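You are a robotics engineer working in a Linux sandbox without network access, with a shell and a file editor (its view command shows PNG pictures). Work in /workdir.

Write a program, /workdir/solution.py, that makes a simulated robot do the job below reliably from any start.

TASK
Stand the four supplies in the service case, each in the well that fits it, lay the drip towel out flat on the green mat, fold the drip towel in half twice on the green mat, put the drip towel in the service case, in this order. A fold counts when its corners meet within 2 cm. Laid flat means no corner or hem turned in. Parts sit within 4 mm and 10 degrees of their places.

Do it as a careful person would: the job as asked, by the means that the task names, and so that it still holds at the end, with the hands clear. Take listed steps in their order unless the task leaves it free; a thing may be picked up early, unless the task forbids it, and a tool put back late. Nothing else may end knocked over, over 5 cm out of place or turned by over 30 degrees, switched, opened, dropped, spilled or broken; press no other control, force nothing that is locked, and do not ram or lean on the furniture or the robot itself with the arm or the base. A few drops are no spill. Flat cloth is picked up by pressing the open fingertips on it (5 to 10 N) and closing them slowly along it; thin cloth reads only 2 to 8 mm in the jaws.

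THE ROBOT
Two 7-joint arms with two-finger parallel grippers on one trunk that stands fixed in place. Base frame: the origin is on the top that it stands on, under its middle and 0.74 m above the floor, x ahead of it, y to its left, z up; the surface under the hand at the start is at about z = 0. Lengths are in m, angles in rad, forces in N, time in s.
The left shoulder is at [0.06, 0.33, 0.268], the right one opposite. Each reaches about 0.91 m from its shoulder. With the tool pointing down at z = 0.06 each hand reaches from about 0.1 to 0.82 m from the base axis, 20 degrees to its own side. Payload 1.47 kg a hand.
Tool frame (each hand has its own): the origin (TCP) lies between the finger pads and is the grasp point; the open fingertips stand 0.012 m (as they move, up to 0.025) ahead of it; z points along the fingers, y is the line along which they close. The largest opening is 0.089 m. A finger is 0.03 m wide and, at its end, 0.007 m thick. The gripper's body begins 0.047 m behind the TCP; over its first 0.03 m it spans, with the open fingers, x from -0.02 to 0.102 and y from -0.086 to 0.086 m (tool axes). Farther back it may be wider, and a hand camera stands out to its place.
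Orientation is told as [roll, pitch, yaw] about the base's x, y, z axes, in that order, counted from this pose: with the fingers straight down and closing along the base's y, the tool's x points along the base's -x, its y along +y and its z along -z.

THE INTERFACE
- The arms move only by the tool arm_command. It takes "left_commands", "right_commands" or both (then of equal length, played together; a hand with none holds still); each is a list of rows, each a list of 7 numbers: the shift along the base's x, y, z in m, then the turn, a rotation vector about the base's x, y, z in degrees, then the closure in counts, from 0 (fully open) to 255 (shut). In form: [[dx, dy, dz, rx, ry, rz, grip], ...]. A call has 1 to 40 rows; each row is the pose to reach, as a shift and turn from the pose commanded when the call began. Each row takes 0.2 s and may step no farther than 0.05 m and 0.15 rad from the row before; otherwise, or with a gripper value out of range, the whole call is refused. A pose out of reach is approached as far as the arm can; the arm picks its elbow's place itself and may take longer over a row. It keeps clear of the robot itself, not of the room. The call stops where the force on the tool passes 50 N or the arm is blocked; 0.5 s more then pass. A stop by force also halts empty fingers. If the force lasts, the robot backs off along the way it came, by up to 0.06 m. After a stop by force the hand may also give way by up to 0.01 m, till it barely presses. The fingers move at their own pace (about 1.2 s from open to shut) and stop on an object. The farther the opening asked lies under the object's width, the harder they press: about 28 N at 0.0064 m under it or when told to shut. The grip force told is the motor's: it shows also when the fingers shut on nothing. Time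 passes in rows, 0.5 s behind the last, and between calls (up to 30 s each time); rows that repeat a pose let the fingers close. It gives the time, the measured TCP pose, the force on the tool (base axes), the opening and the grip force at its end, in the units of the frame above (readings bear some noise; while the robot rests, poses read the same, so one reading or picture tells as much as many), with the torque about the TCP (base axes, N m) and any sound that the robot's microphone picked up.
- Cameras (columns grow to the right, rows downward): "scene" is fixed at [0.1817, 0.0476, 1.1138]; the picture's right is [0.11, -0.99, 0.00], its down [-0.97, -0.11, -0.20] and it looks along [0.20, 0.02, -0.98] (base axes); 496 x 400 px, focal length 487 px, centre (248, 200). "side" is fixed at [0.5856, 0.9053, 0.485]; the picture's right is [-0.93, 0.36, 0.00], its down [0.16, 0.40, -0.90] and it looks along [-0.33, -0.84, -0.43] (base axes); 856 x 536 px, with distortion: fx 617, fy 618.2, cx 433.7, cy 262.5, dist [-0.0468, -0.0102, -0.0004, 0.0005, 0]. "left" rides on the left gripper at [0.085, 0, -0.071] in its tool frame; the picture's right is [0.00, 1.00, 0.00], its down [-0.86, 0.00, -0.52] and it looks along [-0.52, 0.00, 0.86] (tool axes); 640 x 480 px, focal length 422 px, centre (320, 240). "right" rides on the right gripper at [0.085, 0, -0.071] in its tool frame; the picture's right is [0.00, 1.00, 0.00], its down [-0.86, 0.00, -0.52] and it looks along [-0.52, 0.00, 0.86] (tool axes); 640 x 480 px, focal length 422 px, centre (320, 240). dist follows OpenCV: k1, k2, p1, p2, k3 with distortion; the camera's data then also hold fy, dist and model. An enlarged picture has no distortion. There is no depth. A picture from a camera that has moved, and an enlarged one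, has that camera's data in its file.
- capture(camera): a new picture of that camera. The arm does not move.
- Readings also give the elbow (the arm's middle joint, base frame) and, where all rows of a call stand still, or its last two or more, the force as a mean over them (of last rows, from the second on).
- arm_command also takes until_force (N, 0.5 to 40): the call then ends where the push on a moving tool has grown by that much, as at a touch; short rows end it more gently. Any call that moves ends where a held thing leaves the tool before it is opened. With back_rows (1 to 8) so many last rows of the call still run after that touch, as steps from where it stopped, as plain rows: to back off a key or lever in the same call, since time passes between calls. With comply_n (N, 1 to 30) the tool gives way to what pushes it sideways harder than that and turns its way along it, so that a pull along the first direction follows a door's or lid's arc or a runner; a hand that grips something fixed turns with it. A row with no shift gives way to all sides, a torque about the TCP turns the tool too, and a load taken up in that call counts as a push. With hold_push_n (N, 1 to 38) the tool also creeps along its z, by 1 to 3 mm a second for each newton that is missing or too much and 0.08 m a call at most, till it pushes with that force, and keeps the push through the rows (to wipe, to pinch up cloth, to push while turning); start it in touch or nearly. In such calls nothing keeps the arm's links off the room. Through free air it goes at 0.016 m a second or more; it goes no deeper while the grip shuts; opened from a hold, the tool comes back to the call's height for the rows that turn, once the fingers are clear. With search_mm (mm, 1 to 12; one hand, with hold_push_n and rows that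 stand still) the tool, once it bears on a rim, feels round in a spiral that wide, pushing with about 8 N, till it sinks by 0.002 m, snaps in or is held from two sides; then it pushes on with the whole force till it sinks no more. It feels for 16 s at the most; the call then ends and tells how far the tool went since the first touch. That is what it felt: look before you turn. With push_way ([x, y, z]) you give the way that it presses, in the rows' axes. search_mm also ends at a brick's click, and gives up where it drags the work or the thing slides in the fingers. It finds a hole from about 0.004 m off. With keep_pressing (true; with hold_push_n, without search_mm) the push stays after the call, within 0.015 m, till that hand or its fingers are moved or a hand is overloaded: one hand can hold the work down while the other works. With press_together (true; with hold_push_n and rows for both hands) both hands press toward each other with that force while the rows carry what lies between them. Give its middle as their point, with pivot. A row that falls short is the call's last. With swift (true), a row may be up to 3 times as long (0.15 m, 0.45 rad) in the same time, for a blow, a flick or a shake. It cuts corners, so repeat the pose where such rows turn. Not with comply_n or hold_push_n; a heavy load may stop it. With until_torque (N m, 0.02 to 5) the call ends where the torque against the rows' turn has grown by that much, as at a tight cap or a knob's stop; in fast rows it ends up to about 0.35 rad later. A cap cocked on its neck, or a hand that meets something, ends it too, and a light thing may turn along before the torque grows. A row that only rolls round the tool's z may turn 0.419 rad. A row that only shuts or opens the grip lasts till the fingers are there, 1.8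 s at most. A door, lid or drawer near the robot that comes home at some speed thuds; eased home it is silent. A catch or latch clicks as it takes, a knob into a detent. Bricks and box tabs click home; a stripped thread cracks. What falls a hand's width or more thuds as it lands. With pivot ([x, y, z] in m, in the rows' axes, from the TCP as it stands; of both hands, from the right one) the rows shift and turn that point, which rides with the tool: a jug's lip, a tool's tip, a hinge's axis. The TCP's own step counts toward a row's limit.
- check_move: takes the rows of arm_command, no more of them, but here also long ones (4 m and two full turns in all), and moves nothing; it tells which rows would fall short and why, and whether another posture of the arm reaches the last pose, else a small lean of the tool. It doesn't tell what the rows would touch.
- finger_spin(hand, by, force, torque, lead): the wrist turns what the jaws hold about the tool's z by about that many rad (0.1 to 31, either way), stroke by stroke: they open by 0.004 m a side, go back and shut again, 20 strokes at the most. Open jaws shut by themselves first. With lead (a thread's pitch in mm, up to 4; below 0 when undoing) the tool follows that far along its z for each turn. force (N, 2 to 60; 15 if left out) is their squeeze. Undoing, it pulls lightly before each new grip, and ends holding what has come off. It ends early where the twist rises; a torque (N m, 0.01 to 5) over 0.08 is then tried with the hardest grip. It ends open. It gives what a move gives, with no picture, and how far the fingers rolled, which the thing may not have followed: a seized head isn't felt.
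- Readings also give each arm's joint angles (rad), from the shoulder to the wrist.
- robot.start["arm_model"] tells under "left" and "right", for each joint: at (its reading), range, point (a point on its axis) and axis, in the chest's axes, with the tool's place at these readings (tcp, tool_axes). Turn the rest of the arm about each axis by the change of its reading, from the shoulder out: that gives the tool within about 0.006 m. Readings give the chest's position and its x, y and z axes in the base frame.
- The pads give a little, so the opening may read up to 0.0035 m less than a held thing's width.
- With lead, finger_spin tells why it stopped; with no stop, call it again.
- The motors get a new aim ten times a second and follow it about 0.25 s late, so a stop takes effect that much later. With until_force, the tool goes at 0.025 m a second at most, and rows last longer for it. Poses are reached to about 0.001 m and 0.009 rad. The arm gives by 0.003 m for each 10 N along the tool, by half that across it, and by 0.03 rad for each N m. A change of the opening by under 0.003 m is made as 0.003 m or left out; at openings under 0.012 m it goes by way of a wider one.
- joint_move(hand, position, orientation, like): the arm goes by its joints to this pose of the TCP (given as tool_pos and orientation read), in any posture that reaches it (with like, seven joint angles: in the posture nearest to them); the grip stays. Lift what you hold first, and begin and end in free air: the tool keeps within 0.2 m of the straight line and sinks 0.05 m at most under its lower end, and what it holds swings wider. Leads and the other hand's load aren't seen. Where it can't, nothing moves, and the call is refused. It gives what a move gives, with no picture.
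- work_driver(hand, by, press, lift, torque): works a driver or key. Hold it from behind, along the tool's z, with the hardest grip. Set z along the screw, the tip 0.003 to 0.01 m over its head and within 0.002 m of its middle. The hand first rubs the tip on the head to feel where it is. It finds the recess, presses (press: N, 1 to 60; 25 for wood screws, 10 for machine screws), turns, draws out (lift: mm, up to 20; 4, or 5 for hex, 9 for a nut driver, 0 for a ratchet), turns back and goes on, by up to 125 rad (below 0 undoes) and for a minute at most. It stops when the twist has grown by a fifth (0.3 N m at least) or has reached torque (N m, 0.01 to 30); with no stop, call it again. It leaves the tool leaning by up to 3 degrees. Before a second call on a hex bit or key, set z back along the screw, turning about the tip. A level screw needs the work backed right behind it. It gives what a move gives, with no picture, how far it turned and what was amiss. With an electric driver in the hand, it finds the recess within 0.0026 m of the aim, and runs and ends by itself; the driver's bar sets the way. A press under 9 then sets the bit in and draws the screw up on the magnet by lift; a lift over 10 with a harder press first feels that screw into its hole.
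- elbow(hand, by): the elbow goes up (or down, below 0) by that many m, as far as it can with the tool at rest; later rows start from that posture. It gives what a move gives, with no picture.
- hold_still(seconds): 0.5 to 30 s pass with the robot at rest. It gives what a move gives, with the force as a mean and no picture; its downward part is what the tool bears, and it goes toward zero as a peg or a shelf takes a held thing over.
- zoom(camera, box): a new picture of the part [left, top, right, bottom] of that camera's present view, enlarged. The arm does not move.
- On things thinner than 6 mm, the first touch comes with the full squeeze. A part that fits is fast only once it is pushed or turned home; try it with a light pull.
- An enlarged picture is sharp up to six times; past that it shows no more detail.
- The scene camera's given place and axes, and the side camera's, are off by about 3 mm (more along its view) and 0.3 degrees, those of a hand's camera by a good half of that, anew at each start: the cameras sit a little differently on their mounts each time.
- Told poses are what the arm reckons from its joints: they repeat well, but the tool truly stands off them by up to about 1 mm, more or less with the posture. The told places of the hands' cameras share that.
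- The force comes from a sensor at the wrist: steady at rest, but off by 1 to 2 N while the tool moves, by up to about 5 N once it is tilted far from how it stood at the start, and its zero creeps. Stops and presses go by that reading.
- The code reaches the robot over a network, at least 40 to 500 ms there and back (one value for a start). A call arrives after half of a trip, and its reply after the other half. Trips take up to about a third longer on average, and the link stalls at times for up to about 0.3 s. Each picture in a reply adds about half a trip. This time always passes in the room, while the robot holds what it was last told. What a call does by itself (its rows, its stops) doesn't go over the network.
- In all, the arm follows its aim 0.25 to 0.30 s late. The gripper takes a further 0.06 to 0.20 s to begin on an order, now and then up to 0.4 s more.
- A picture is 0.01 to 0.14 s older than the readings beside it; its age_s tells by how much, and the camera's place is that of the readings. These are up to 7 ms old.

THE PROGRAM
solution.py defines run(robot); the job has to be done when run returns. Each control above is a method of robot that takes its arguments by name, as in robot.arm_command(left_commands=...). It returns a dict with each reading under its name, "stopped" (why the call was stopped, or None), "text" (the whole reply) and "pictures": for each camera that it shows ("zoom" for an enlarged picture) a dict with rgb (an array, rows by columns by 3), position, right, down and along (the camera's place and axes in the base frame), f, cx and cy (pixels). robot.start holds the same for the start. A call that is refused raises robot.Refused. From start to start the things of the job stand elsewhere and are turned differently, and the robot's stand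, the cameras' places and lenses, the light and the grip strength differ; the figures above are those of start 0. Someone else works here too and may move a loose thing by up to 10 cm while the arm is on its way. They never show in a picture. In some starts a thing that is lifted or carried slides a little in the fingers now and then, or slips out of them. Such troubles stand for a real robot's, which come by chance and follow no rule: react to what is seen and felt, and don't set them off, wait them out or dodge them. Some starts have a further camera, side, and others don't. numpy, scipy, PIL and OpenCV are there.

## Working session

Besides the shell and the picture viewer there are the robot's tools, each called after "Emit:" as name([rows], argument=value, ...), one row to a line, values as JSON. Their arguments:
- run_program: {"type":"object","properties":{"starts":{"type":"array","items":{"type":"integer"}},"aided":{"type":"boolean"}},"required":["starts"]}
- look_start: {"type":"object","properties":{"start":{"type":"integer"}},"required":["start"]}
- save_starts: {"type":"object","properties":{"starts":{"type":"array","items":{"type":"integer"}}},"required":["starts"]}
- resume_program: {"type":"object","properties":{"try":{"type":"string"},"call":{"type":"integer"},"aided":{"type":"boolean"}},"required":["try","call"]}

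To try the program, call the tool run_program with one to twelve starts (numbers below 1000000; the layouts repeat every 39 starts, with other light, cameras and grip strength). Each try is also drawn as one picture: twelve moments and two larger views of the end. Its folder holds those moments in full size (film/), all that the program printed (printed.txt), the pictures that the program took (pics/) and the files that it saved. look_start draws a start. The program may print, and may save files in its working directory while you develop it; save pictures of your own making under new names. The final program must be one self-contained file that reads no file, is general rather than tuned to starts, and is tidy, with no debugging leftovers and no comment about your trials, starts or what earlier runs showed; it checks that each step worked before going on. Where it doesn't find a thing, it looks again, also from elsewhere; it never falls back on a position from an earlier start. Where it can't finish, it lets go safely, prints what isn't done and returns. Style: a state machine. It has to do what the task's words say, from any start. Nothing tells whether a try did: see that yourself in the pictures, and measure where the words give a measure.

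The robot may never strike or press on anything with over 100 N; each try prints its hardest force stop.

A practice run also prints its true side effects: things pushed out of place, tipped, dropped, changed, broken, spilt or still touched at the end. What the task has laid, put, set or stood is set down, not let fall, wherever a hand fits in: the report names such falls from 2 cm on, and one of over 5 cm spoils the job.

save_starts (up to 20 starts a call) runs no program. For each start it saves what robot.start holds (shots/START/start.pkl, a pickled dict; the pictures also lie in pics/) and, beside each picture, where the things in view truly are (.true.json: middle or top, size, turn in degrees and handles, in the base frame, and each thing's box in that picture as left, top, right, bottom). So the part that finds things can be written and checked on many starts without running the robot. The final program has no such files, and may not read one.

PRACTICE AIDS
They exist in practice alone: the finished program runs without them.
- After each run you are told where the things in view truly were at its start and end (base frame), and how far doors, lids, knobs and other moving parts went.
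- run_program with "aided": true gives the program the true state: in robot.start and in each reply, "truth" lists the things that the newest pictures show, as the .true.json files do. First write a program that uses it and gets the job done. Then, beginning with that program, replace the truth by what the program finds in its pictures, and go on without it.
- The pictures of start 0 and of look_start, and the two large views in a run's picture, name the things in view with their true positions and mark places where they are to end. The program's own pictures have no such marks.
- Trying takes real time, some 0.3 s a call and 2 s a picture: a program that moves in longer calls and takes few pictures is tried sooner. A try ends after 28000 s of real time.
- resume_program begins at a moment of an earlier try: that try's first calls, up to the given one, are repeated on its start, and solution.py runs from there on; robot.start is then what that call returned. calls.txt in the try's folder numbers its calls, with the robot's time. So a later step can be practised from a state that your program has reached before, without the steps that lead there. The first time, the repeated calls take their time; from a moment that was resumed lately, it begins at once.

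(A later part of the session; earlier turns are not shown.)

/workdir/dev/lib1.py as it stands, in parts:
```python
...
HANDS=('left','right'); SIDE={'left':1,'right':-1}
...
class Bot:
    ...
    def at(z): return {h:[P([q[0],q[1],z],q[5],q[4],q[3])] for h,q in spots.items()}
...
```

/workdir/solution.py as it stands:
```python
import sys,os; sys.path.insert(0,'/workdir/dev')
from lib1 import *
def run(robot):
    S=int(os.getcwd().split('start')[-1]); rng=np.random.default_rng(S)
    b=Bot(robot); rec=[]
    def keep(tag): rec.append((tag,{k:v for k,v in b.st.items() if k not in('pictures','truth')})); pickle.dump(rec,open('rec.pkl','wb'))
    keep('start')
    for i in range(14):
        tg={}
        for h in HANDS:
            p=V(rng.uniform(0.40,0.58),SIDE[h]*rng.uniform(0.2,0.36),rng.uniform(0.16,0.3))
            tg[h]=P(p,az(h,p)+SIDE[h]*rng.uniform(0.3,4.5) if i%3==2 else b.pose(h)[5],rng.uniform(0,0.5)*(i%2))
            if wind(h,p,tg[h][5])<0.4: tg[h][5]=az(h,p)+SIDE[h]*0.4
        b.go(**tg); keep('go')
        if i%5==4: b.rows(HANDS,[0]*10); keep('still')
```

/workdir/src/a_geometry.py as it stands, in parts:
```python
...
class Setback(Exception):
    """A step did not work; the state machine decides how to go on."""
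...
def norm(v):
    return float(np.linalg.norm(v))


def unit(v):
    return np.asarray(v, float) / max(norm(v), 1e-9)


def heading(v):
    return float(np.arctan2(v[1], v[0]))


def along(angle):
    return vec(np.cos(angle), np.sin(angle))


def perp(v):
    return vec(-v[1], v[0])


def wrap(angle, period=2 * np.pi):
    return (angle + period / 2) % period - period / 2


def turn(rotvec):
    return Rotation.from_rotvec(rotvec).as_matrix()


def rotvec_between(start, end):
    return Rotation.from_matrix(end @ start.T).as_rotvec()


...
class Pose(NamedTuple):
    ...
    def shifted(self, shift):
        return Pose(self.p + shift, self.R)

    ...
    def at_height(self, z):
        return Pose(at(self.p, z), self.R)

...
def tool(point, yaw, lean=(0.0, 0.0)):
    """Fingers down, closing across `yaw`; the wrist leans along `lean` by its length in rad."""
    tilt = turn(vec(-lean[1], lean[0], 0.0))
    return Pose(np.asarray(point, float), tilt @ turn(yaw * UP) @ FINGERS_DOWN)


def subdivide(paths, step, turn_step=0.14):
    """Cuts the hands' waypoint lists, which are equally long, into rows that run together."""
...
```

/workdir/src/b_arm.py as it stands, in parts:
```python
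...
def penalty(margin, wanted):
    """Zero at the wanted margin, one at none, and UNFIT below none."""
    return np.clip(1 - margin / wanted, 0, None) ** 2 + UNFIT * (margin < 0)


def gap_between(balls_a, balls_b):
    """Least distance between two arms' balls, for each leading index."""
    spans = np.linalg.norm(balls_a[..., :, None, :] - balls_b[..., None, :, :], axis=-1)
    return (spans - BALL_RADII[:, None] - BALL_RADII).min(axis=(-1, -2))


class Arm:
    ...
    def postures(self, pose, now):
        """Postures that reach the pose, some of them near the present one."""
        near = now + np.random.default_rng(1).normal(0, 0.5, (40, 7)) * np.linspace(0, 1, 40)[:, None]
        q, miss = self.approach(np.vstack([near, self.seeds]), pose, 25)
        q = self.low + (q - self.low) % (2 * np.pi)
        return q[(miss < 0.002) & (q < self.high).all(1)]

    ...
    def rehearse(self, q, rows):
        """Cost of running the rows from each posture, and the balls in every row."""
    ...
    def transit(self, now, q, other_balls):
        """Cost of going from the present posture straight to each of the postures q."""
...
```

```bash
cd /workdir; cat > src/c_body.py <<'E'
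# ---------------------------------------------------------------- moving

FULL_OPENING = 0.0887
CAMERA_MOUNT = vec(0.085, 0.0, -0.071)
CAMERA_PITCH = 0.544              # a hand camera looks this far off the tool's z


def closure(opening):
    return int(round(np.clip((FULL_OPENING - opening) / 0.000349, 0, 255)))


def camera_pose(eye, target, top):
    """Tool pose that puts the hand camera at `eye`, aimed at `target`, its top toward `top`."""
    ahead = unit(target - eye)
    right = unit(np.cross(ahead, at(top, 0.0)))
    R = np.column_stack([np.cross(right, ahead), right, ahead]) @ turn(vec(0, CAMERA_PITCH, 0))
    return Pose(eye - R @ CAMERA_MOUNT, R)


class Route(NamedTuple):
    """A rehearsed path of one hand, with the posture to begin it in."""
    cost: float
    path: list
    posture: np.ndarray
    balls: np.ndarray
    choice: int


class Body:
    """The robot's two arms: plans postures, moves, and checks that it arrived."""

    def __init__(self, robot):
        self.robot = robot
        self.readings = robot.start
        self.arms = {hand: Arm(hand, robot.start) for hand in HANDS}
        self.grips = {hand: closure(self.opening(hand)) for hand in HANDS}
        self.obstacles = np.zeros((0, 4))

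    def pose(self, hand):
        R = Rotation.from_euler("xyz", self.readings[hand + "_orientation"]).as_matrix()
        return Pose(np.array(self.readings[hand + "_tool_pos"]), R @ FINGERS_DOWN)

    def joints(self, hand):
        return np.array(self.readings[hand + "_joint angles"])

    def opening(self, hand):
        return self.readings[hand + "_width"]

    def force(self, hand):
        return np.array(self.readings[hand + "_wrist_force"])

    def balls(self, hand):
        return self.arms[hand].balls(self.joints(hand)[None])[0]

    def picture(self, hand):
        return View(self.robot.capture(camera=hand)["pictures"][hand])

    def crowding(self, balls):
        """Cost of a hand's passing near the known obstacles."""
        if not len(self.obstacles):
            return np.zeros(len(balls))
        hand = balls[:, :, :len(HAND_BALLS), None]
        spans = np.linalg.norm(hand - self.obstacles[:, :3], axis=-1)
        gaps = (spans - HAND_BALLS[:, 3:] - self.obstacles[:, 3]).min(axis=(1, 2, 3))
        return 2 * penalty(gaps + 0.005, 0.03)

    def routes(self, hand, rows, path, choice, stay):
        """The best few ways for one hand to run the rows."""
        arm, now = self.arms[hand], self.joints(hand)
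        q = now[None] if stay else arm.postures(rows[0], now)
        if not len(q):
            return []
        cost, balls = arm.rehearse(q, rows)
        cost += arm.transit(now, q, self.balls(OTHER[hand]))
        best = np.argsort(cost)[:12]
        cost, q, balls = cost[best], q[best], balls[best]
        cost += self.crowding(balls)
        return [Route(cost[i], path, q[i], balls[i], choice) for i in np.argsort(cost)[:5]
                if cost[i] < UNFIT]

    def plan(self, choices, stay=False):
        """Picks one of the paths offered to each hand; returns the cost and the routes."""
        offered = {(hand, i): path for hand in choices for i, path in enumerate(choices[hand])}
        rows = subdivide(offered, 0.06, 0.2)
        found = {hand: [] for hand in choices}
        for (hand, i), path in offered.items():
            found[hand] += self.routes(hand, rows[hand, i], path, i, stay)
        best_cost, best = UNFIT, None
        for routes in itertools.product(*found.values()):
            cost = sum(route.cost for route in routes)
            if cost < best_cost:
                other = routes[1].balls if len(routes) == 2 else self.balls(OTHER[next(iter(found))])
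                cost += 2 * penalty(gap_between(routes[0].balls, other).min(), 0.04)
            if cost < best_cost:
                best_cost, best = cost, dict(zip(found, routes))
        return best_cost, best

    def enter(self, routes):
        """Brings the hands through free air to where their routes begin."""
        if routes is None:
            raise Setback("no posture reaches the place")
        order = sorted(routes, key=lambda h: -gap_between(routes[h].balls[0], self.balls(OTHER[h])))
        for hand in order:
            self.swing(hand, routes[hand].path[0], routes[hand].posture)

    def swing(self, hand, pose, posture):
        orientation = Rotation.from_matrix(pose.R @ FINGERS_DOWN).as_euler("xyz")
        try:
            self.readings = self.robot.joint_move(
                hand=hand, position=pose.p.tolist(), orientation=orientation.tolist(),
                like=posture.tolist())
        except self.robot.Refused:
            self.move({hand: [pose]})
        self.expect({hand: pose})

    def go_to(self, hand, poses):
        """Goes through free air to the handiest of the poses."""
        self.enter(self.plan({hand: [[pose] for pose in poses]})[1])

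    def move(self, paths, step=0.045, **options):
        """Runs the hands together through their waypoints; tells why it stopped, if it did."""
        rows = subdivide({hand: [self.pose(hand)] + paths[hand] for hand in paths}, step)
        for first in range(0, len(next(iter(rows.values()))) - 1, 40):
            commands = {}
            for hand in rows:
                origin, *poses = rows[hand][first:first + 41]
                commands[hand + "_commands"] = [
                    (pose.p - origin.p).tolist() + np.degrees(rotvec_between(origin.R, pose.R)).tolist()
                    + [self.grips[hand]] for pose in poses]
            self.readings = self.robot.arm_command(**commands, **options)
            if self.readings["stopped"]:
                break
        return self.readings["stopped"]

    def expect(self, poses, tolerance=0.012):
        for hand, pose in poses.items():
            if norm(self.pose(hand).p - pose.p) > tolerance:
                raise Setback(f"the {hand} hand did not arrive")

    def run(self, paths, step=0.045):
        """Like move, but the hands have to arrive."""
        self.move(paths, step)
        self.expect({hand: path[-1] for hand, path in paths.items()})

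    def grip(self, hands, closures, **options):
        """Works the fingers through the closures while the hands stand still."""
        rows = [[0, 0, 0, 0, 0, 0, int(count)] for count in closures]
        self.readings = self.robot.arm_command(**{hand + "_commands": rows for hand in hands}, **options)
        self.grips.update({hand: int(closures[-1]) for hand in hands})


E
cat > src/d_vision.py <<'E'
# ---------------------------------------------------------------- seeing

MAP_CELL = 0.0015
MAP_CORNER = vec(0.0, -0.8)
MAP_SHAPE = (540, 1000)


class View:
    """One picture with its camera."""

    def __init__(self, picture):
        self.rgb = np.ascontiguousarray(picture["rgb"])
        self.eye = np.array(picture["position"], float)
        self.axes = np.array([picture[name] for name in ("right", "down", "along")], float)
        self.focal = float(picture["f"])
        self.centre = vec(picture["cx"], picture["cy"]) - 0.5

    def project(self, points):
        local = (np.asarray(points) - self.eye) @ self.axes.T
        return self.centre + self.focal * local[..., :2] / np.maximum(local[..., 2:], 1e-3)

    def on_plane(self, pixels, z):
        flat = (np.asarray(pixels, float) - self.centre) / self.focal
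        rays = flat @ self.axes[:2] + self.axes[2]
        return (self.eye + rays * (z - self.eye[2]) / rays[..., 2:])[..., :2]

    def sample(self, image, points):
        pixels = self.project(points).astype(np.float32)
        return cv2.remap(image, pixels[..., 0], pixels[..., 1], cv2.INTER_LINEAR)

    def clear_part(self, pose, opening):
        """Mask of the picture that the hand's own fingers leave free."""
        mask = np.ones(self.rgb.shape[:2], np.float32)
        for side in (-1, 1):
            block = [(x, side * (opening / 2 + y), z) for x in (-0.02, 0.018)
                     for y, z in ((-0.003, 0.024), (0.012, 0.024), (-0.003, -0.05), (0.04, -0.05))]
            pixels = self.project(pose.p + np.array(block) @ pose.R.T)
            cv2.fillConvexPoly(mask, cv2.convexHull(pixels.astype(np.int32)), 0)
        return mask


def hue_mask(rgb, hues, saturation, value):
    hsv = cv2.cvtColor(cv2.GaussianBlur(rgb, (0, 0), 0.8), cv2.COLOR_RGB2HSV)
    return cv2.inRange(hsv, (hues[0], saturation, value), (hues[1], 255, 255)).astype(np.float32) / 255


def yellow(rgb):
    return hue_mask(rgb, (17, 36), 135, 45)


def green(rgb):
    return hue_mask(rgb, (50, 100), 45, 35)


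def map_points(z):
    i, j = np.indices(MAP_SHAPE)
    return np.dstack([MAP_CORNER[0] + i * MAP_CELL, MAP_CORNER[1] + j * MAP_CELL, np.full(MAP_SHAPE, z)])


def from_map(contour):
    return MAP_CORNER + contour.reshape(-1, 2)[:, ::-1] * MAP_CELL


def disc(radius):
    size = 2 * int(round(radius / MAP_CELL)) + 1
    return cv2.getStructuringElement(cv2.MORPH_ELLIPSE, (size, size))


def largest_blob(mask):
    count, labels, stats, _ = cv2.connectedComponentsWithStats(mask.astype(np.uint8))
    if count < 2:
        return np.zeros(mask.shape, np.uint8)
    return (labels == 1 + np.argmax(stats[1:, cv2.CC_STAT_AREA])).astype(np.uint8)


class Survey:
    """Views of the table top, merged into maps from above."""

    def __init__(self):
        self.views = []

    def add(self, view, clear):
        self.views.append((view, clear))

    def colour_map(self, colour, z):
        """Cells that every view which sees them shows in the colour, and the cells seen."""
        points = map_points(z)
        seen, other = np.zeros(MAP_SHAPE, bool), np.zeros(MAP_SHAPE, bool)
        for view, clear in self.views:
            visible = view.sample(clear, points) > 0.99
            seen |= visible
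            other |= visible & (view.sample(colour(view.rgb), points) < 0.5)
        return seen & ~other, seen


class Square(NamedTuple):
    """A rectangle on the table: `angle` is that of its first side."""
    centre: np.ndarray
    angle: float
    size: np.ndarray

    @classmethod
    def around(cls, points):
        centre, size, degrees = cv2.minAreaRect(np.float32(points * 1000))
        angle = wrap(np.radians(degrees), np.pi / 2)
        if abs(wrap(angle - np.radians(degrees), np.pi)) > 1:
            size = size[::-1]
        return cls(np.array(centre) / 1000, angle, np.array(size) / 1000)

    def place(self, ahead, left):
        return self.centre + ahead * along(self.angle) + left * perp(along(self.angle))

    def local(self, points):
        return (points - self.centre) @ np.array([along(self.angle), perp(along(self.angle))]).T

    def corners(self):
        a, b = self.size / 2
        return np.array([self.place(*c) for c in ((a, b), (-a, b), (-a, -b), (a, -b))])


class Corner(NamedTuple):
    """A point of an outline, with the straight hems that leave it forward and backward."""
    index: int
    point: np.ndarray
    angle: float
    ways: tuple
    lengths: tuple

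    def inward(self):
        return unit(self.ways[0] + self.ways[1])


class Outline:
    """The towel's rim seen from above, anticlockwise, with a point every SPACING."""
    SPACING = 0.002

    def __init__(self, blob):
        contours = cv2.findContours(blob, cv2.RETR_EXTERNAL, cv2.CHAIN_APPROX_NONE)[0]
        rim = ndimage.gaussian_filter1d(from_map(max(contours, key=len)), 1.2, axis=0, mode="wrap")
        if cv2.contourArea(np.float32(rim), oriented=True) < 0:
            rim = rim[::-1]
        rim = np.vstack([rim, rim[:1]])
        run = np.r_[0, np.cumsum(np.linalg.norm(np.diff(rim, axis=0), axis=1))]
        steps = np.arange(0, run[-1], self.SPACING)
        self.points = np.column_stack([np.interp(steps, run, rim[:, k]) for k in (0, 1)])
        self.area = float(cv2.contourArea(np.float32(self.points)))
        self.centre = MAP_CORNER + np.array(ndimage.center_of_mass(blob)) * MAP_CELL
        self.box = Square.around(self.points)
        self.corners = self.find_corners()

    def stretch(self, index, sense, start, end):
        """The points from `start` to `end` along the rim from a point, forward or backward."""
        steps = np.arange(round(start / self.SPACING), round(end / self.SPACING) + 1)
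        return self.points[(index + sense * steps) % len(self.points)]

    def hem(self, index, sense, bends):
        """Direction of the rim as it leaves a point, and how far it runs on without a bend."""
        near = self.stretch(index, sense, 0.008, 0.04)
        way = np.linalg.svd(near - near.mean(0))[2][0]
        ahead = bends[(index + sense * np.arange(12, 170)) % len(bends)]
        sharp = np.flatnonzero(np.abs(ahead) > np.radians(28))
        length = self.SPACING * (12 + (sharp[0] if len(sharp) else len(ahead))) + 0.008
        return way * np.sign(way @ (near[-1] - near[0])), length

    def bends(self, span):
        steps = round(span / self.SPACING)
        before = self.points - np.roll(self.points, steps, 0)
        after = np.roll(self.points, -steps, 0) - self.points
        return wrap(np.arctan2(after[:, 1], after[:, 0]) - np.arctan2(before[:, 1], before[:, 0]))

    def find_corners(self):
        wide, tight = self.bends(0.026), self.bends(0.016)
        peaks = (wide == ndimage.maximum_filter1d(wide, 19, mode="wrap")) & (wide > np.radians(45))
        corners = []
        for index in np.flatnonzero(peaks):
            ways, lengths = zip(*(self.hem(index, sense, tight) for sense in (1, -1)))
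            angle = np.arccos(np.clip(ways[0] @ ways[1], -1, 1))
            corners.append(Corner(index, self.points[index], angle, ways, lengths))
        return corners

    def between(self, first, second):
        """The rim from one corner forward to the other."""
        return self.stretch(first.index, 1, 0, (second.index - first.index) % len(self.points) * self.SPACING)


E
cat > src/e_towel.py <<'E'
# ---------------------------------------------------------------- the towel

TOWEL = 0.30                      # side of the towel
PINCH_OPENING = 0.044
PINCH_INSET = 0.013               # the grasp point lies this far inside a hem
PINCH_FORCE = 7.0
HOVER = 0.11
TOUCH = 0.029                     # tool height at which half-open fingertips are just off the table
LAID = 0.034                      # tool height at which held cloth is let go


class Pinch(NamedTuple):
    """Where to take the cloth, and the line along which the fingers close."""
    point: np.ndarray
    way: np.ndarray


def pinch_yaws(pinch):
    return [heading(pinch.way) + sense * np.pi / 2 for sense in (1, -1)]


def hem_pinch(corner_point, hem_way, inward):
    """A pinch across a hem, right beside the corner where it ends."""
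    return Pinch(corner_point + 0.016 * hem_way + PINCH_INSET * inward, inward)


class TowelWork:
    """Looks at the towel and handles it."""

    def __init__(self, body):
        self.body = body
        self.mat = None

    def watch(self, centre, height=0.5):
        """Both hands step aside and look at the table round `centre`."""
        body, survey = self.body, Survey()
        for hand in sorted(HANDS, key=lambda h: -SIDE[h] * (body.pose(h).p[1] - centre[1]))[::-1]:
            side = SIDE[hand]
            eyes = [vec(x, centre[1] + side * out, height) for x in (0.4,) for out in (0.17, 0.27)]
            body.go_to(hand, [camera_pose(eye, at(centre, 0) + vec(0, side * 0.03, 0), vec(0, -side))
                              for eye in eyes])
        if min(body.opening(hand) for hand in HANDS) < 0.085:
            body.grip(HANDS, [0])
        for hand in HANDS:
            view = body.picture(hand)
            survey.add(view, view.clear_part(body.pose(hand), body.opening(hand)))
        return survey

    def find_mat(self, survey):
        patch = cv2.morphologyEx(survey.colour_map(green, 0.0)[0].astype(np.uint8), cv2.MORPH_CLOSE, disc(0.004))
        patch = largest_blob(cv2.morphologyEx(patch, cv2.MORPH_OPEN, disc(0.006)))
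        if patch.sum() * MAP_CELL ** 2 < 0.03:
            raise Setback("the mat is not in view")
        self.mat = Square.around(from_map(cv2.findNonZero(patch)))

    def outline(self, survey):
        patch, seen = survey.colour_map(yellow, 0.003)
        patch &= self.mat.local(map_points(0)[..., :2])[..., 0] < self.mat.size[0] / 2 + 0.035
        patch = ndimage.binary_fill_holes(patch).astype(np.uint8)
        core = largest_blob(cv2.morphologyEx(patch, cv2.MORPH_OPEN, disc(0.014)))
        if core.sum() * MAP_CELL ** 2 < 0.012:
            raise Setback("the towel is not in view")
        return Outline(largest_blob(patch & cv2.dilate(core, disc(0.022))))

    def take(self, routes):
        """Pinches the cloth up at the routes' second waypoints."""
        body, hands = self.body, list(routes or ())
        body.enter(routes)
        body.grips.update({hand: closure(PINCH_OPENING) for hand in hands})
        body.move({hand: [routes[hand].path[1]] for hand in hands}, 0.025)
        body.grip(hands, [closure(PINCH_OPENING)] * 4 + [255, 255], hold_push_n=PINCH_FORCE)
        dbg('pinched', hands)
        body.run({hand: [routes[hand].path[2]] for hand in hands}, 0.025)
        self.check_hold(hands)

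    def check_hold(self, hands):
        if min(self.body.opening(hand) for hand in hands) < 0.0007:
            raise Setback("the towel is not in the fingers")

    def let_go(self, hands, retreat=None):
        body = self.body
        body.grip(hands, [closure(0.04)])
        shift = vec(0, 0, 0) if retreat is None else at(retreat, 0)
        body.run({hand: [body.pose(hand).shifted(shift + 0.015 * UP), body.pose(hand).shifted(shift).at_height(0.16)]
                  for hand in hands}, 0.035)

    @staticmethod
    def approach(pinch, yaw):
        return [tool(at(pinch.point, z), yaw) for z in (HOVER, TOUCH, 0.07)]

    def hang_and_drag(self, pinch):
        """Lifts the towel by one point and draws it down across the mat, to trail behind."""
        start, end = self.mat.place(0.05, -0.44), self.mat.place(0.05, 0.12)
        paths = []
        for yaw in pinch_yaws(pinch):
            for lean in (0.0, 0.4):
                back = -lean * unit(start - vec(0.06, -0.33))
                paths.append(self.approach(pinch, yaw) + [
                    tool(at((pinch.point + start) / 2, 0.43), yaw, back), tool(at(start, 0.43), yaw, back),
                    tool(at(start + 0.7 * (end - start), 0.1), yaw), tool(at(end, LAID), yaw)])
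        cost, routes = self.body.plan({"right": paths})
        dbg('drag plan', cost)
        self.take(routes)
        path = routes["right"].path
        self.body.run({"right": path[3:5]})
        dbg('hang', ['right'])
        self.body.run({"right": path[5:]}, 0.035)
        self.check_hold(["right"])
        self.let_go(["right"])

    def spread_paths(self, pinches, near, middle, depth):
        """For each hand, the ways to take its pinch, hang the towel and draw it down toward the robot."""
        line = pinches["left"].point - pinches["right"].point
        across = perp(along(self.mat.angle))
        swing = wrap(heading(across) - heading(line))
        centre = (pinches["left"].point + pinches["right"].point) / 2
        far, end = self.mat.place(0.27, middle), self.mat.place(near, middle)
        top = depth + 0.05
        choices = {}
        for hand, pinch in pinches.items():
            half = SIDE[hand] * norm(line) / 2
            choices[hand] = []
            for yaw in pinch_yaws(pinch):
                def stage(middle_point, z, share, lean):
                    offset = half * along(heading(line) + share * swing)
                    return tool(at(middle_point + offset, z), yaw + share * swing, -lean * along(self.mat.angle))
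                choices[hand].append(self.approach(pinch, yaw) + [
                    stage(centre + 0.2 * (far - centre), 0.2, 0.25, 0.0),
                    stage(centre + 0.5 * (far - centre), top, 0.65, 0.35),
                    stage(far, top, 1, 0.7),
                    stage(far + 0.7 * (end - far), 0.085, 1, 0.2),
                    stage(end, LAID, 1, 0.0)])
        return choices

    def spread(self, pair, near, middle, depth):
        """Takes the towel at two points, hangs it between them and lays it out."""
        plans = [self.body.plan(self.spread_paths(dict(zip(hands, pair)), near, middle, depth))
                 for hands in (HANDS, HANDS[::-1])]
        cost, routes = min(plans, key=lambda plan: plan[0])
        dbg('spread plan', [p[0] for p in plans])
        self.take(routes)
        self.body.run({hand: routes[hand].path[3:6] for hand in HANDS})
        self.check_hold(HANDS)
        dbg('hang', HANDS)
        self.body.run({hand: routes[hand].path[6:] for hand in HANDS}, 0.03)
        self.check_hold(HANDS)
        dbg('laid', HANDS)
        self.let_go(HANDS)


def free_hem(outline):
    """Two square corners joined by a whole side of the towel, or None."""
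    best, best_fault = None, 1.0
    for a, b in itertools.permutations(outline.corners, 2):
        way, length = unit(b.point - a.point), norm(b.point - a.point)
        bow = np.abs((outline.between(a, b) - a.point) @ perp(way)).max()
        fault = max(abs(length - TOWEL + 0.012) / 0.035, bow / 0.03,
                    *(abs(c.angle - np.pi / 2) / np.radians(22) for c in (a, b)))
        if fault < best_fault:
            best, best_fault = (a, b), fault
    return best


def hem_pinches(a, b):
    return hem_pinch(a.point, a.ways[0], perp(a.ways[0])), hem_pinch(b.point, b.ways[1], -perp(b.ways[1]))


def slant_pinches(outline):
    """For a towel drawn out corner to corner: one end, and a hem point beside the other end."""
    options = []
    for tip in outline.corners:
        if abs(tip.angle - np.pi / 2) > np.radians(25):
            continue
        spans = np.linalg.norm(outline.points - tip.point, axis=1)
        end = outline.points[np.argmax(spans)]
        if spans.max() < 0.345:
            continue
        for sense, length in zip((1, -1), tip.lengths):
            out = min(length - 0.035, 0.125)
            if out > 0.045:
                hem = outline.stretch(tip.index, sense, out - 0.016, out + 0.016)
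                inward = sense * perp(unit(hem[-1] - hem[0]))
                options.append((out, end_pinch(outline, end), Pinch(hem.mean(0) + PINCH_INSET * inward, inward)))
    return max(options, key=lambda option: option[0])[1:] if options else None


def end_pinch(outline, end):
    """A pinch on a point of the rim that sticks out."""
    near = outline.points[np.linalg.norm(outline.points - end, axis=1) < 0.04]
    inward = unit(near.mean(0) - end)
    return Pinch(end + 0.018 * inward, inward)


E
cat > dev/harness.py <<'E'

# ================= dev harness
import os, json, time, traceback, pickle
np.set_printoptions(precision=3,suppress=True,linewidth=200)
def log(*a):
    with open('log.txt','a') as f: print(*a,file=f)
def jd(o): return o.tolist() if hasattr(o,'tolist') else str(o)
class Spy:
    def __init__(s,robot):
        s.r=robot; s.start=robot.start; s.Refused=robot.Refused; s.n=0; s.k=0; s.truth=robot.start.get('truth'); s.last=robot.start; s.tag='pic'; s.t0=time.time()
    def __getattr__(s,name):
        f=getattr(s.r,name)
        def call(**kw):
            s.k+=1
            try: r=f(**kw)
            except s.Refused as e:
                log(f'  #{s.k} {name} REFUSED',str(e)[:300]); raise
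            if r.get('truth') is not None and r.get('pictures'): s.truth=r['truth']
            if 'left_tool_pos' in r:
                s.last=r
                hs=[h for h in HANDS if h+'_commands' in kw or kw.get('hand')==h] or HANDS
                extra=[l[:160] for l in r['text'].split('\n') if l and not l.startswith(('left_','right_','chest','time','stopped'))]
                opt={k:v for k,v in kw.items() if k not in('left_commands','right_commands','hand','position','orientation','like')}
                nr=len(kw.get(hs[0]+'_commands',[]))
                dq=f" dq={np.abs(np.array(kw['like'])-r[hs[0]+'_joint angles']).max():.2f}" if 'like' in kw else ''
                log(f"  #{s.k} [{r['time_s']:.1f}/{time.time()-s.t0:.0f}] {name[:5]}{nr or ''} {opt or ''}{dq}",*[f"| {h[0]} {np.array(r[h+'_tool_pos'])} {np.round(r[h+'_orientation'],2)} F={np.round(r[h+'_wrist_force'],1)} w={r[h+'_width']} g={r[h+'_grip_force']} q={np.round(r[h+'_joint angles'],1)}" for h in hs],('STOP '+r['stopped'][:120]) if r['stopped'] else '',extra or '')
            for c,pic in (r.get('pictures') or {}).items():
                s.n+=1; nm=f'x{s.n:03d}_{s.tag}_{kw.get("camera",c)[0]}'+('z' if c=='zoom' else '')
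                cv2.imwrite(nm+'.png',pic['rgb'][...,::-1])
                json.dump({k:v for k,v in pic.items() if k!='rgb'}|{'truth':r.get('truth'),'read':{k:v for k,v in s.last.items() if k.startswith(('left_','right_','time'))}},open(nm+'.json','w'),default=jd)
                log(f'  #{s.k} {nm}')
            return r
        return call
    def T(s,name):
        c=[t for t in (s.truth or []) if t['name']==name]
        return c[0] if c else None
    def snap(s,tag,cam):
        old=s.tag; s.tag=tag
        try: s.capture(camera=cam)
        except Exception as e: pass
        s.tag=old
SPY=None; SNAPS={}
def dbg(tag,*a):
    log(tag,*a)
    for cam in SNAPS.get(tag,()):
        for c in (a[0] if cam=='hands' else [cam]): SPY.snap(tag.replace(' ',''),c)
def draw_outline(survey,o,name,pinches=(),mat=None):
    P=map_points(0.003); acc=np.zeros(MAP_SHAPE+(3,),np.float32); w=np.zeros(MAP_SHAPE,np.float32)
    for v,c in survey.views:
        k=(v.sample(c,P)>0.99); acc+=v.sample(v.rgb,P)*k[...,None]; w+=k
    im=np.ascontiguousarray((acc/np.maximum(w,1)[...,None]).astype(np.uint8)[...,::-1])
    px=lambda p:tuple(int(round(x)) for x in ((np.array(p)[:2]-MAP_CORNER)/MAP_CELL)[::-1])
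    if o is not None:
        for p in o.points[::2]: cv2.circle(im,px(p),0,(0,0,0),1)
        for c in o.corners:
            for wy,l in zip(c.ways,c.lengths): cv2.line(im,px(c.point),px(c.point+wy*min(l,0.2)),(255,255,255) if abs(c.angle-np.pi/2)<0.4 else (255,0,255),1)
    for p in pinches or ():
        cv2.line(im,px(p.point-0.022*p.way),px(p.point+0.022*p.way),(0,0,255),3)
    t=SPY.T('drip towel') if SPY else None
    for c in (t or {}).get('own_corners',[]): cv2.circle(im,px(c),4,(255,0,0),2)
    cy=px(vec(0,(mat.centre[1] if mat else 0)-0.1))[0]
    im=im[60:450,max(cy-270,0):cy+250][::-1,::-1].copy()
    if t: cv2.putText(im,f"{t.get('lies_open')}",(5,380),0,0.8,(0,0,255),2)
    cv2.imwrite(name,im)
def run(robot):
    global SPY
    SPY=Spy(robot); S=int(os.getcwd().split('start')[-1].split('_')[0])
    try: experiment(SPY,S)
    except Exception: log(traceback.format_exc())
    log('END')
E
cat > dev/exp1.py <<'E'
def experiment(spy,S):
    SNAPS.update({'hang':['side']})
    if S%3==0: SNAPS.update({'pinched':['hands'],'laid':['hands']})
    b=Body(spy); w=TowelWork(b); spy.tag='watch'
    sv=w.watch(vec(0.38,-0.1)); w.find_mat(sv); log('mat',w.mat,spy.T('green mat'))
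    for i in range(6):
        try:
            sv=w.watch(w.mat.place(0,-0.2 if i==0 else -0.06))
            o=w.outline(sv); t=spy.T('drip towel'); log('towel',t and (t['lies_open'],t['own_corners']),'area',o.area,o.box)
            hem=free_hem(o); sl=slant_pinches(o)
            pp=hem_pinches(*hem) if hem else sl or [end_pinch(o,o.points[np.argmax(np.linalg.norm(o.points-o.centre,axis=1))])]
            draw_outline(sv,o,f'o{i}.png',pp,w.mat)
            if o.area>0.086 or i==5: break
            if hem: w.spread(pp,-0.125,-0.03,0.29)
            elif sl: w.spread(pp,-0.12,-0.05,0.27)
            else: w.hang_and_drag(pp[0])
        except Setback as e:
            log('SETBACK',e)
            b.grip(HANDS,[0]); b.move({h:[b.pose(h).at_height(max(0.2,b.pose(h).p[2]))] for h in HANDS})
E
cat > mk.sh <<'E'
#!/bin/bash
# mk.sh EXP : dev build;  mk.sh : final build
cd /workdir
if [ -n "$1" ]; then cat src/[a-z]_*.py dev/harness.py dev/$1.py > solution.py
else cat src/[a-z]_*.py | grep -v '^\s*dbg(' > solution.py; fi
cat src/[a-z]_*.py dev/harness.py > dev/core.py
python3 -m py_compile solution.py && wc -l solution.py
E
chmod +x mk.sh; ./mk.sh exp1
cat > dev/t.py <<'E'
import sys,pickle,time; sys.path.insert(0,'/workdir/dev')
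from core import *
class R:
    start=pickle.load(open('/workdir/shots/0/start.pkl','rb'))
b=Body(R); w=TowelWork(b)
p=camera_pose(vec(0.4,0.2,0.5),vec(0.4,0.2,0),vec(0,-1)); print(p, p.R@vec(-.52,0,.86), p.R@vec(-.86,0,-.52))
for mx,my in((0.37,-0.185),(0.37,-0.035),(0.37,0.065),(0.32,0.065)):
    w.mat=Square(vec(mx,my),0,vec(.42,.42)); print('mat',mx,my)
    for dy in(-0.2,-0.06):
      c=w.mat.place(0,dy)
      print(' watch',[ [round(b.plan({h:[[camera_pose(vec(0.4,c[1]+SIDE[h]*out,0.5),at(c,0)+vec(0,SIDE[h]*.03,0),vec(0,-SIDE[h]))]]})[0],2) for out in(.17,.27)] for h in HANDS])
    t=time.time()
    for name,pair in (('slant',(Pinch(w.mat.place(0.05,0.11),vec(0,-1)),Pinch(w.mat.place(0.11,-0.2),unit(vec(-1,1))))),('hem',(Pinch(w.mat.place(0.13,-0.0),unit(vec(-1,.5))),Pinch(w.mat.place(0.0,-0.24),unit(vec(-1,.5))))),('hemx',(Pinch(w.mat.place(0.13,0.05),vec(0,-1)),Pinch(w.mat.place(-0.13,0.05),vec(0,-1))))):
        print(' ',name,[round(b.plan(w.spread_paths(dict(zip(hs,pair)),-0.125,-0.04,0.29))[0],2) for hs in(HANDS,HANDS[::-1])],round(time.time()-t,1))
E
cd dev; python3 t.py
```

```text
847 solution.py
Pose(p=array([0.4  , 0.236, 0.395]), R=array([[ 0.   , -1.   ,  0.   ],
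       [-0.856,  0.   , -0.518],
       [ 0.518,  0.   , -0.856]])) [ 0.    -0.    -1.005] [ 0.     1.005 -0.   ]
mat 0.37 -0.185
 watch [[1000.0, 1000.0], [np.float64(0.22), np.float64(0.33)]]
 watch [[1000.0, np.float64(0.23)], [np.float64(0.16), np.float64(0.21)]]
  slant [np.float64(10.87), 1000.0] 0.8
  hem [np.float64(11.19), 1000.0] 1.7
  hemx [np.float64(11.52), np.float64(12.78)] 2.7
mat 0.37 -0.035
 watch [[1000.0, np.float64(0.23)], [np.float64(0.16), np.float64(0.21)]]
 watch [[np.float64(0.22), np.float64(0.24)], [np.float64(0.3), np.float64(0.17)]]
  slant [np.float64(2.12), 1000.0] 0.9
  hem [np.float64(2.11), 1000.0] 1.8
  hemx [np.float64(2.05), np.float64(2.01)] 2.7
mat 0.37 0.065
 watch [[np.float64(0.22), np.float64(0.24)], [np.float64(0.22), np.float64(0.17)]]
 watch [[np.float64(0.22), np.float64(0.28)], [np.float64(0.26), np.float64(0.31)]]
  slant [np.float64(1.2), 1000.0] 1.0
  hem [np.float64(0.89), 1000.0] 2.1
  hemx [np.float64(1.4), np.float64(0.94)] 3.1
mat 0.32 0.065
 watch [[np.float64(0.22), np.float64(0.24)], [np.float64(0.2), np.float64(0.17)]]
 watch [[np.float64(0.22), np.float64(0.28)], [np.float64(0.23), np.float64(0.3)]]
  slant [np.float64(6.68), 1000.0] 1.0
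  hem [np.float64(2.08), 1000.0] 2.1
  hemx [np.float64(2.76), np.float64(2.36)] 2.9
```

```bash
cd /workdir; python3 - <<'E'
import re
f='src/c_body.py'; s=open(f).read()
s=s.replace('''    def plan(self, choices, stay=False):
        """Picks one of the paths offered to each hand; returns the cost and the routes."""''','''    def plan(self, choices, stay=False, bias=0.0):
        """Picks one of the paths offered to each hand, each `bias` dearer than the one before."""''')
s=s.replace("cost = sum(route.cost for route in routes)","cost = sum(route.cost + bias * route.choice for route in routes)")
s=s.replace('''        """Goes through free air to the handiest of the poses."""
        self.enter(self.plan({hand: [[pose] for pose in poses]})[1])''','''        """Goes through free air to the first of the poses that is handy."""
        self.enter(self.plan({hand: [[pose] for pose in poses]}, bias=0.3)[1])''')
open(f,'w').write(s)
f='src/e_towel.py'; s=open(f).read()
s=s.replace("for x in (0.4,) for out in (0.17, 0.27)]","for x in (0.4,) for out in (0.18, 0.28, 0.38, 0.48)]")
open(f,'w').write(s)
E
./mk.sh exp1
```

```text
847 solution.py
```

Emit:
run_program(starts=[0,1,5,13,20,36], aided=true)

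```text
start 0: the program ran to its end; ended at 174 s after 87 calls; force stops 0; side effects: none; picture: runs/008_start0/film.png
truly, at the start (base frame, m): service case middle [0.318, 0.353, 0.015], turned -75.0 degrees; inhibitor bottle middle [0.541, 0.398, 0.04], turned 104.0 degrees; dye dropper middle [0.529, 0.448, 0.036], turned 104.0 degrees; test strip tub middle [0.568, 0.288, 0.032], turned 104.0 degrees; power bridge middle [0.555, 0.343, 0.024], turned 154.0 degrees; drip towel middle [0.413, -0.248, 0.019], its own corners [[0.484, -0.247, 0.001], [0.403, -0.164, 0.001], [0.355, -0.176, 0.001], [0.382, -0.396, 0.002]], 29% lying open; green mat top [0.37, 0.015, 0.0], turned -90.0 degrees; service case top [0.342, 0.359, 0.004], turned -75.0 degrees; brown supply tray middle [0.548, 0.371, 0.005], turned 104.0 degrees; fan nut middle [0.488, 0.52, 0.012], turned -90.0 degrees; fan nut middle [0.446, 0.52, 0.012], turned -90.0 degrees; fan nut middle [0.404, 0.52, 0.012], turned -90.0 degrees; fan nut middle [0.362, 0.52, 0.012], turned -90.0 degrees; finger guard middle [0.51, 0.645, 0.008], turned 95.0 degrees; fan hub middle [0.298, 0.52, 0.014], turned 90.0 degrees; radiator fan middle [0.345, 0.635, 0.013], turned 94.0 degrees
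truly, at the end (base frame, m): service case middle [0.318, 0.353, 0.015], turned -75.0 degrees; inhibitor bottle middle [0.541, 0.398, 0.04], turned 104.0 degrees; dye dropper middle [0.529, 0.448, 0.036], turned 104.0 degrees; test strip tub middle [0.568, 0.288, 0.032], turned 104.0 degrees; power bridge middle [0.555, 0.343, 0.024], turned 154.0 degrees; drip towel middle [0.374, -0.005, 0.003], its own corners [[0.529, -0.159, 0.002], [0.217, -0.142, 0.001], [0.225, 0.105, 0.016], [0.526, 0.1, 0.006]], 87% lying open; green mat top [0.37, 0.015, 0.0], turned -90.0 degrees; service case top [0.342, 0.359, 0.004], turned -75.0 degrees

start 1: the program ran to its end; ended at 145 s after 74 calls; force stops 0; side effects: none; picture: runs/008_start1/film.png
truly, at the start (base frame, m): service case middle [0.297, 0.148, 0.015], turned 117.0 degrees; inhibitor bottle middle [0.552, 0.167, 0.04], turned 99.0 degrees; dye dropper middle [0.545, 0.218, 0.036], turned 99.0 degrees; test strip tub middle [0.569, 0.055, 0.032], turned 99.0 degrees; power bridge middle [0.561, 0.112, 0.024], turned 149.0 degrees; drip towel middle [0.468, -0.461, 0.019], its own corners [[0.523, -0.518, 0.003], [0.503, -0.407, 0.001], [0.443, -0.357, 0.003], [0.333, -0.539, 0.001]], 28% lying open; green mat top [0.37, -0.185, 0.0], turned -90.0 degrees; service case top [0.275, 0.137, 0.004], turned 117.0 degrees; brown supply tray middle [0.557, 0.139, 0.005], turned 99.0 degrees; fan nut middle [0.362, 0.32, 0.012], turned -90.0 degrees; fan nut middle [0.404, 0.32, 0.012], turned -90.0 degrees; fan nut middle [0.446, 0.32, 0.012], turned -90.0 degrees; fan hub middle [0.298, 0.32, 0.014], turned 90.0 degrees; fan nut middle [0.488, 0.32, 0.012], turned -90.0 degrees
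truly, at the end (base frame, m): service case middle [0.297, 0.148, 0.015], turned 117.0 degrees; inhibitor bottle middle [0.552, 0.167, 0.04], turned 99.0 degrees; dye dropper middle [0.545, 0.218, 0.036], turned 99.0 degrees; test strip tub middle [0.569, 0.055, 0.032], turned 99.0 degrees; power bridge middle [0.561, 0.112, 0.024], turned 149.0 degrees; drip towel middle [0.371, -0.206, 0.002], its own corners [[0.519, -0.044, 0.001], [0.524, -0.358, 0.001], [0.26, -0.365, 0.003], [0.246, -0.073, 0.017]], 89% lying open; green mat top [0.37, -0.185, 0.0], turned -90.0 degrees; service case top [0.275, 0.137, 0.004], turned 117.0 degrees

start 5: the program ran to its end; ended at 65 s after 47 calls; force stops 0; side effects: none; picture: runs/008_start5/film.png
truly, at the start (base frame, m): service case middle [0.355, 0.39, 0.015], turned 90.0 degrees; inhibitor bottle middle [0.565, 0.437, 0.04], turned 92.0 degrees; dye dropper middle [0.563, 0.489, 0.036], turned 92.0 degrees; test strip tub middle [0.569, 0.324, 0.032], turned 92.0 degrees; power bridge middle [0.567, 0.381, 0.024], turned 142.0 degrees; drip towel middle [0.423, -0.249, 0.018], its own corners [[0.495, -0.252, 0.001], [0.419, -0.181, 0.001], [0.374, -0.168, 0.001], [0.338, -0.386, 0.001]], 30% lying open; green mat top [0.37, 0.065, 0.0], turned -90.0 degrees; service case top [0.331, 0.39, 0.004], turned 90.0 degrees; brown supply tray middle [0.566, 0.409, 0.005], turned 92.0 degrees; fan nut middle [0.362, 0.57, 0.012], turned -90.0 degrees; fan nut middle [0.404, 0.57, 0.012], turned -90.0 degrees; fan hub middle [0.298, 0.57, 0.014], turned 90.0 degrees; fan nut middle [0.446, 0.57, 0.012], turned -90.0 degrees; fan nut middle [0.488, 0.57, 0.012], turned -90.0 degrees
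truly, at the end (base frame, m): service case middle [0.355, 0.39, 0.015], turned 90.0 degrees; inhibitor bottle middle [0.565, 0.437, 0.04], turned 92.0 degrees; dye dropper middle [0.563, 0.489, 0.036], turned 92.0 degrees; test strip tub middle [0.569, 0.324, 0.032], turned 92.0 degrees; power bridge middle [0.567, 0.381, 0.024], turned 142.0 degrees; drip towel middle [0.405, 0.032, 0.008], its own corners [[0.372, -0.092, 0.006], [0.303, -0.129, 0.001], [0.468, 0.12, 0.001], [0.395, 0.146, 0.025]], 39% lying open; green mat top [0.37, 0.065, 0.0], turned -90.0 degrees; service case top [0.331, 0.39, 0.004], turned 90.0 degrees

start 13: the program ran to its end; ended at 108 s after 59 calls; force stops 0; side effects: none; picture: runs/008_start13/film.png
truly, at the start (base frame, m): service case middle [0.306, 0.233, 0.015], turned -42.0 degrees; inhibitor bottle middle [0.517, 0.286, 0.04], turned 92.0 degrees; dye dropper middle [0.515, 0.338, 0.036], turned 92.0 degrees; test strip tub middle [0.522, 0.173, 0.032], turned 92.0 degrees; power bridge middle [0.52, 0.23, 0.024], turned 142.0 degrees; drip towel middle [0.485, -0.406, 0.02], its own corners [[0.554, -0.45, 0.001], [0.522, -0.35, 0.001], [0.476, -0.311, 0.001], [0.343, -0.461, 0.001]], 24% lying open; green mat top [0.37, -0.085, 0.0], turned -90.0 degrees; service case top [0.322, 0.251, 0.004], turned -42.0 degrees; brown supply tray middle [0.518, 0.258, 0.005], turned 92.0 degrees; fan nut middle [0.362, 0.42, 0.012], turned -90.0 degrees; fan nut middle [0.404, 0.42, 0.012], turned -90.0 degrees
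truly, at the end (base frame, m): service case middle [0.306, 0.233, 0.015], turned -42.0 degrees; inhibitor bottle middle [0.517, 0.286, 0.04], turned 92.0 degrees; dye dropper middle [0.515, 0.338, 0.036], turned 92.0 degrees; test strip tub middle [0.522, 0.173, 0.032], turned 92.0 degrees; power bridge middle [0.52, 0.23, 0.024], turned 142.0 degrees; drip towel middle [0.371, -0.119, 0.001], its own corners [[0.527, -0.28, 0.001], [0.227, -0.272, 0.016], [0.222, 0.038, 0.018], [0.527, 0.037, 0.001]], 99% lying open; green mat top [0.37, -0.085, 0.0], turned -90.0 degrees; service case top [0.322, 0.251, 0.004], turned -42.0 degrees

start 20: the program ran to its end; ended at 135 s after 70 calls; force stops 0; side effects: none; picture: runs/008_start20/film.png
truly, at the start (base frame, m): service case middle [0.305, 0.39, 0.015], turned 90.0 degrees; inhibitor bottle middle [0.515, 0.445, 0.04], turned 94.0 degrees; dye dropper middle [0.511, 0.496, 0.036], turned 94.0 degrees; test strip tub middle [0.523, 0.332, 0.032], turned 94.0 degrees; power bridge middle [0.519, 0.389, 0.024], turned 144.0 degrees; drip towel middle [0.386, -0.212, 0.02], its own corners [[0.445, -0.252, 0.001], [0.422, -0.15, 0.001], [0.391, -0.121, 0.001], [0.248, -0.287, 0.001]], 28% lying open; green mat top [0.32, 0.065, 0.0], turned -90.0 degrees; service case top [0.281, 0.39, 0.004], turned 90.0 degrees; brown supply tray middle [0.517, 0.417, 0.005], turned 94.0 degrees; fan nut middle [0.438, 0.57, 0.012], turned -90.0 degrees; fan nut middle [0.396, 0.57, 0.012], turned -90.0 degrees; fan nut middle [0.354, 0.57, 0.012], turned -90.0 degrees; fan nut middle [0.312, 0.57, 0.012], turned -90.0 degrees; finger guard middle [0.46, 0.695, 0.008], turned 95.0 degrees;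 fan hub middle [0.248, 0.57, 0.014], turned 90.0 degrees; radiator fan middle [0.295, 0.685, 0.013], turned 94.0 degrees
truly, at the end (base frame, m): service case middle [0.305, 0.39, 0.015], turned 90.0 degrees; inhibitor bottle middle [0.515, 0.445, 0.04], turned 94.0 degrees; dye dropper middle [0.511, 0.496, 0.036], turned 94.0 degrees; test strip tub middle [0.523, 0.332, 0.032], turned 94.0 degrees; power bridge middle [0.519, 0.389, 0.024], turned 144.0 degrees; drip towel middle [0.321, 0.018, 0.002], its own corners [[0.468, -0.146, 0.001], [0.202, -0.125, 0.004], [0.21, 0.182, 0.004], [0.475, 0.165, 0.01]], 91% lying open; green mat top [0.32, 0.065, 0.0], turned -90.0 degrees; service case top [0.281, 0.39, 0.004], turned 90.0 degrees

start 36: the program ran to its end; ended at 43 s after 38 calls; force stops 0; side effects: none; picture: runs/008_start36/film.png
truly, at the start (base frame, m): service case middle [0.319, 0.396, 0.015], turned 84.0 degrees; inhibitor bottle middle [0.534, 0.413, 0.04], turned 106.0 degrees; dye dropper middle [0.519, 0.463, 0.036], turned 106.0 degrees; test strip tub middle [0.565, 0.305, 0.032], turned 106.0 degrees; power bridge middle [0.549, 0.359, 0.024], turned 156.0 degrees; drip towel middle [0.389, -0.239, 0.019], its own corners [[0.458, -0.285, 0.001], [0.424, -0.178, 0.001], [0.374, -0.142, 0.001], [0.241, -0.301, 0.001]], 28% lying open; green mat top [0.37, 0.065, 0.0], turned -90.0 degrees; service case top [0.295, 0.399, 0.004], turned 84.0 degrees; brown supply tray middle [0.541, 0.386, 0.005], turned 106.0 degrees; fan nut middle [0.404, 0.57, 0.012], turned -90.0 degrees; fan nut middle [0.362, 0.57, 0.012], turned -90.0 degrees; fan nut middle [0.446, 0.57, 0.012], turned -90.0 degrees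; fan nut middle [0.488, 0.57, 0.012], turned -90.0 degrees; fan hub middle [0.298, 0.57, 0.014], turned 90.0 degrees; radiator fan middle [0.345, 0.685, 0.013], turned 94.0 degrees
truly, at the end (base frame, m): service case middle [0.319, 0.396, 0.015], turned 84.0 degrees; inhibitor bottle middle [0.534, 0.413, 0.04], turned 106.0 degrees; dye dropper middle [0.519, 0.463, 0.036], turned 106.0 degrees; test strip tub middle [0.565, 0.305, 0.032], turned 106.0 degrees; power bridge middle [0.549, 0.359, 0.024], turned 156.0 degrees; drip towel middle [0.389, -0.239, 0.019], its own corners [[0.458, -0.285, 0.001], [0.424, -0.178, 0.001], [0.374, -0.142, 0.001], [0.241, -0.301, 0.001]], 28% lying open; green mat top [0.37, 0.065, 0.0], turned -90.0 degrees; service case top [0.295, 0.399, 0.004], turned 84.0 degrees
```

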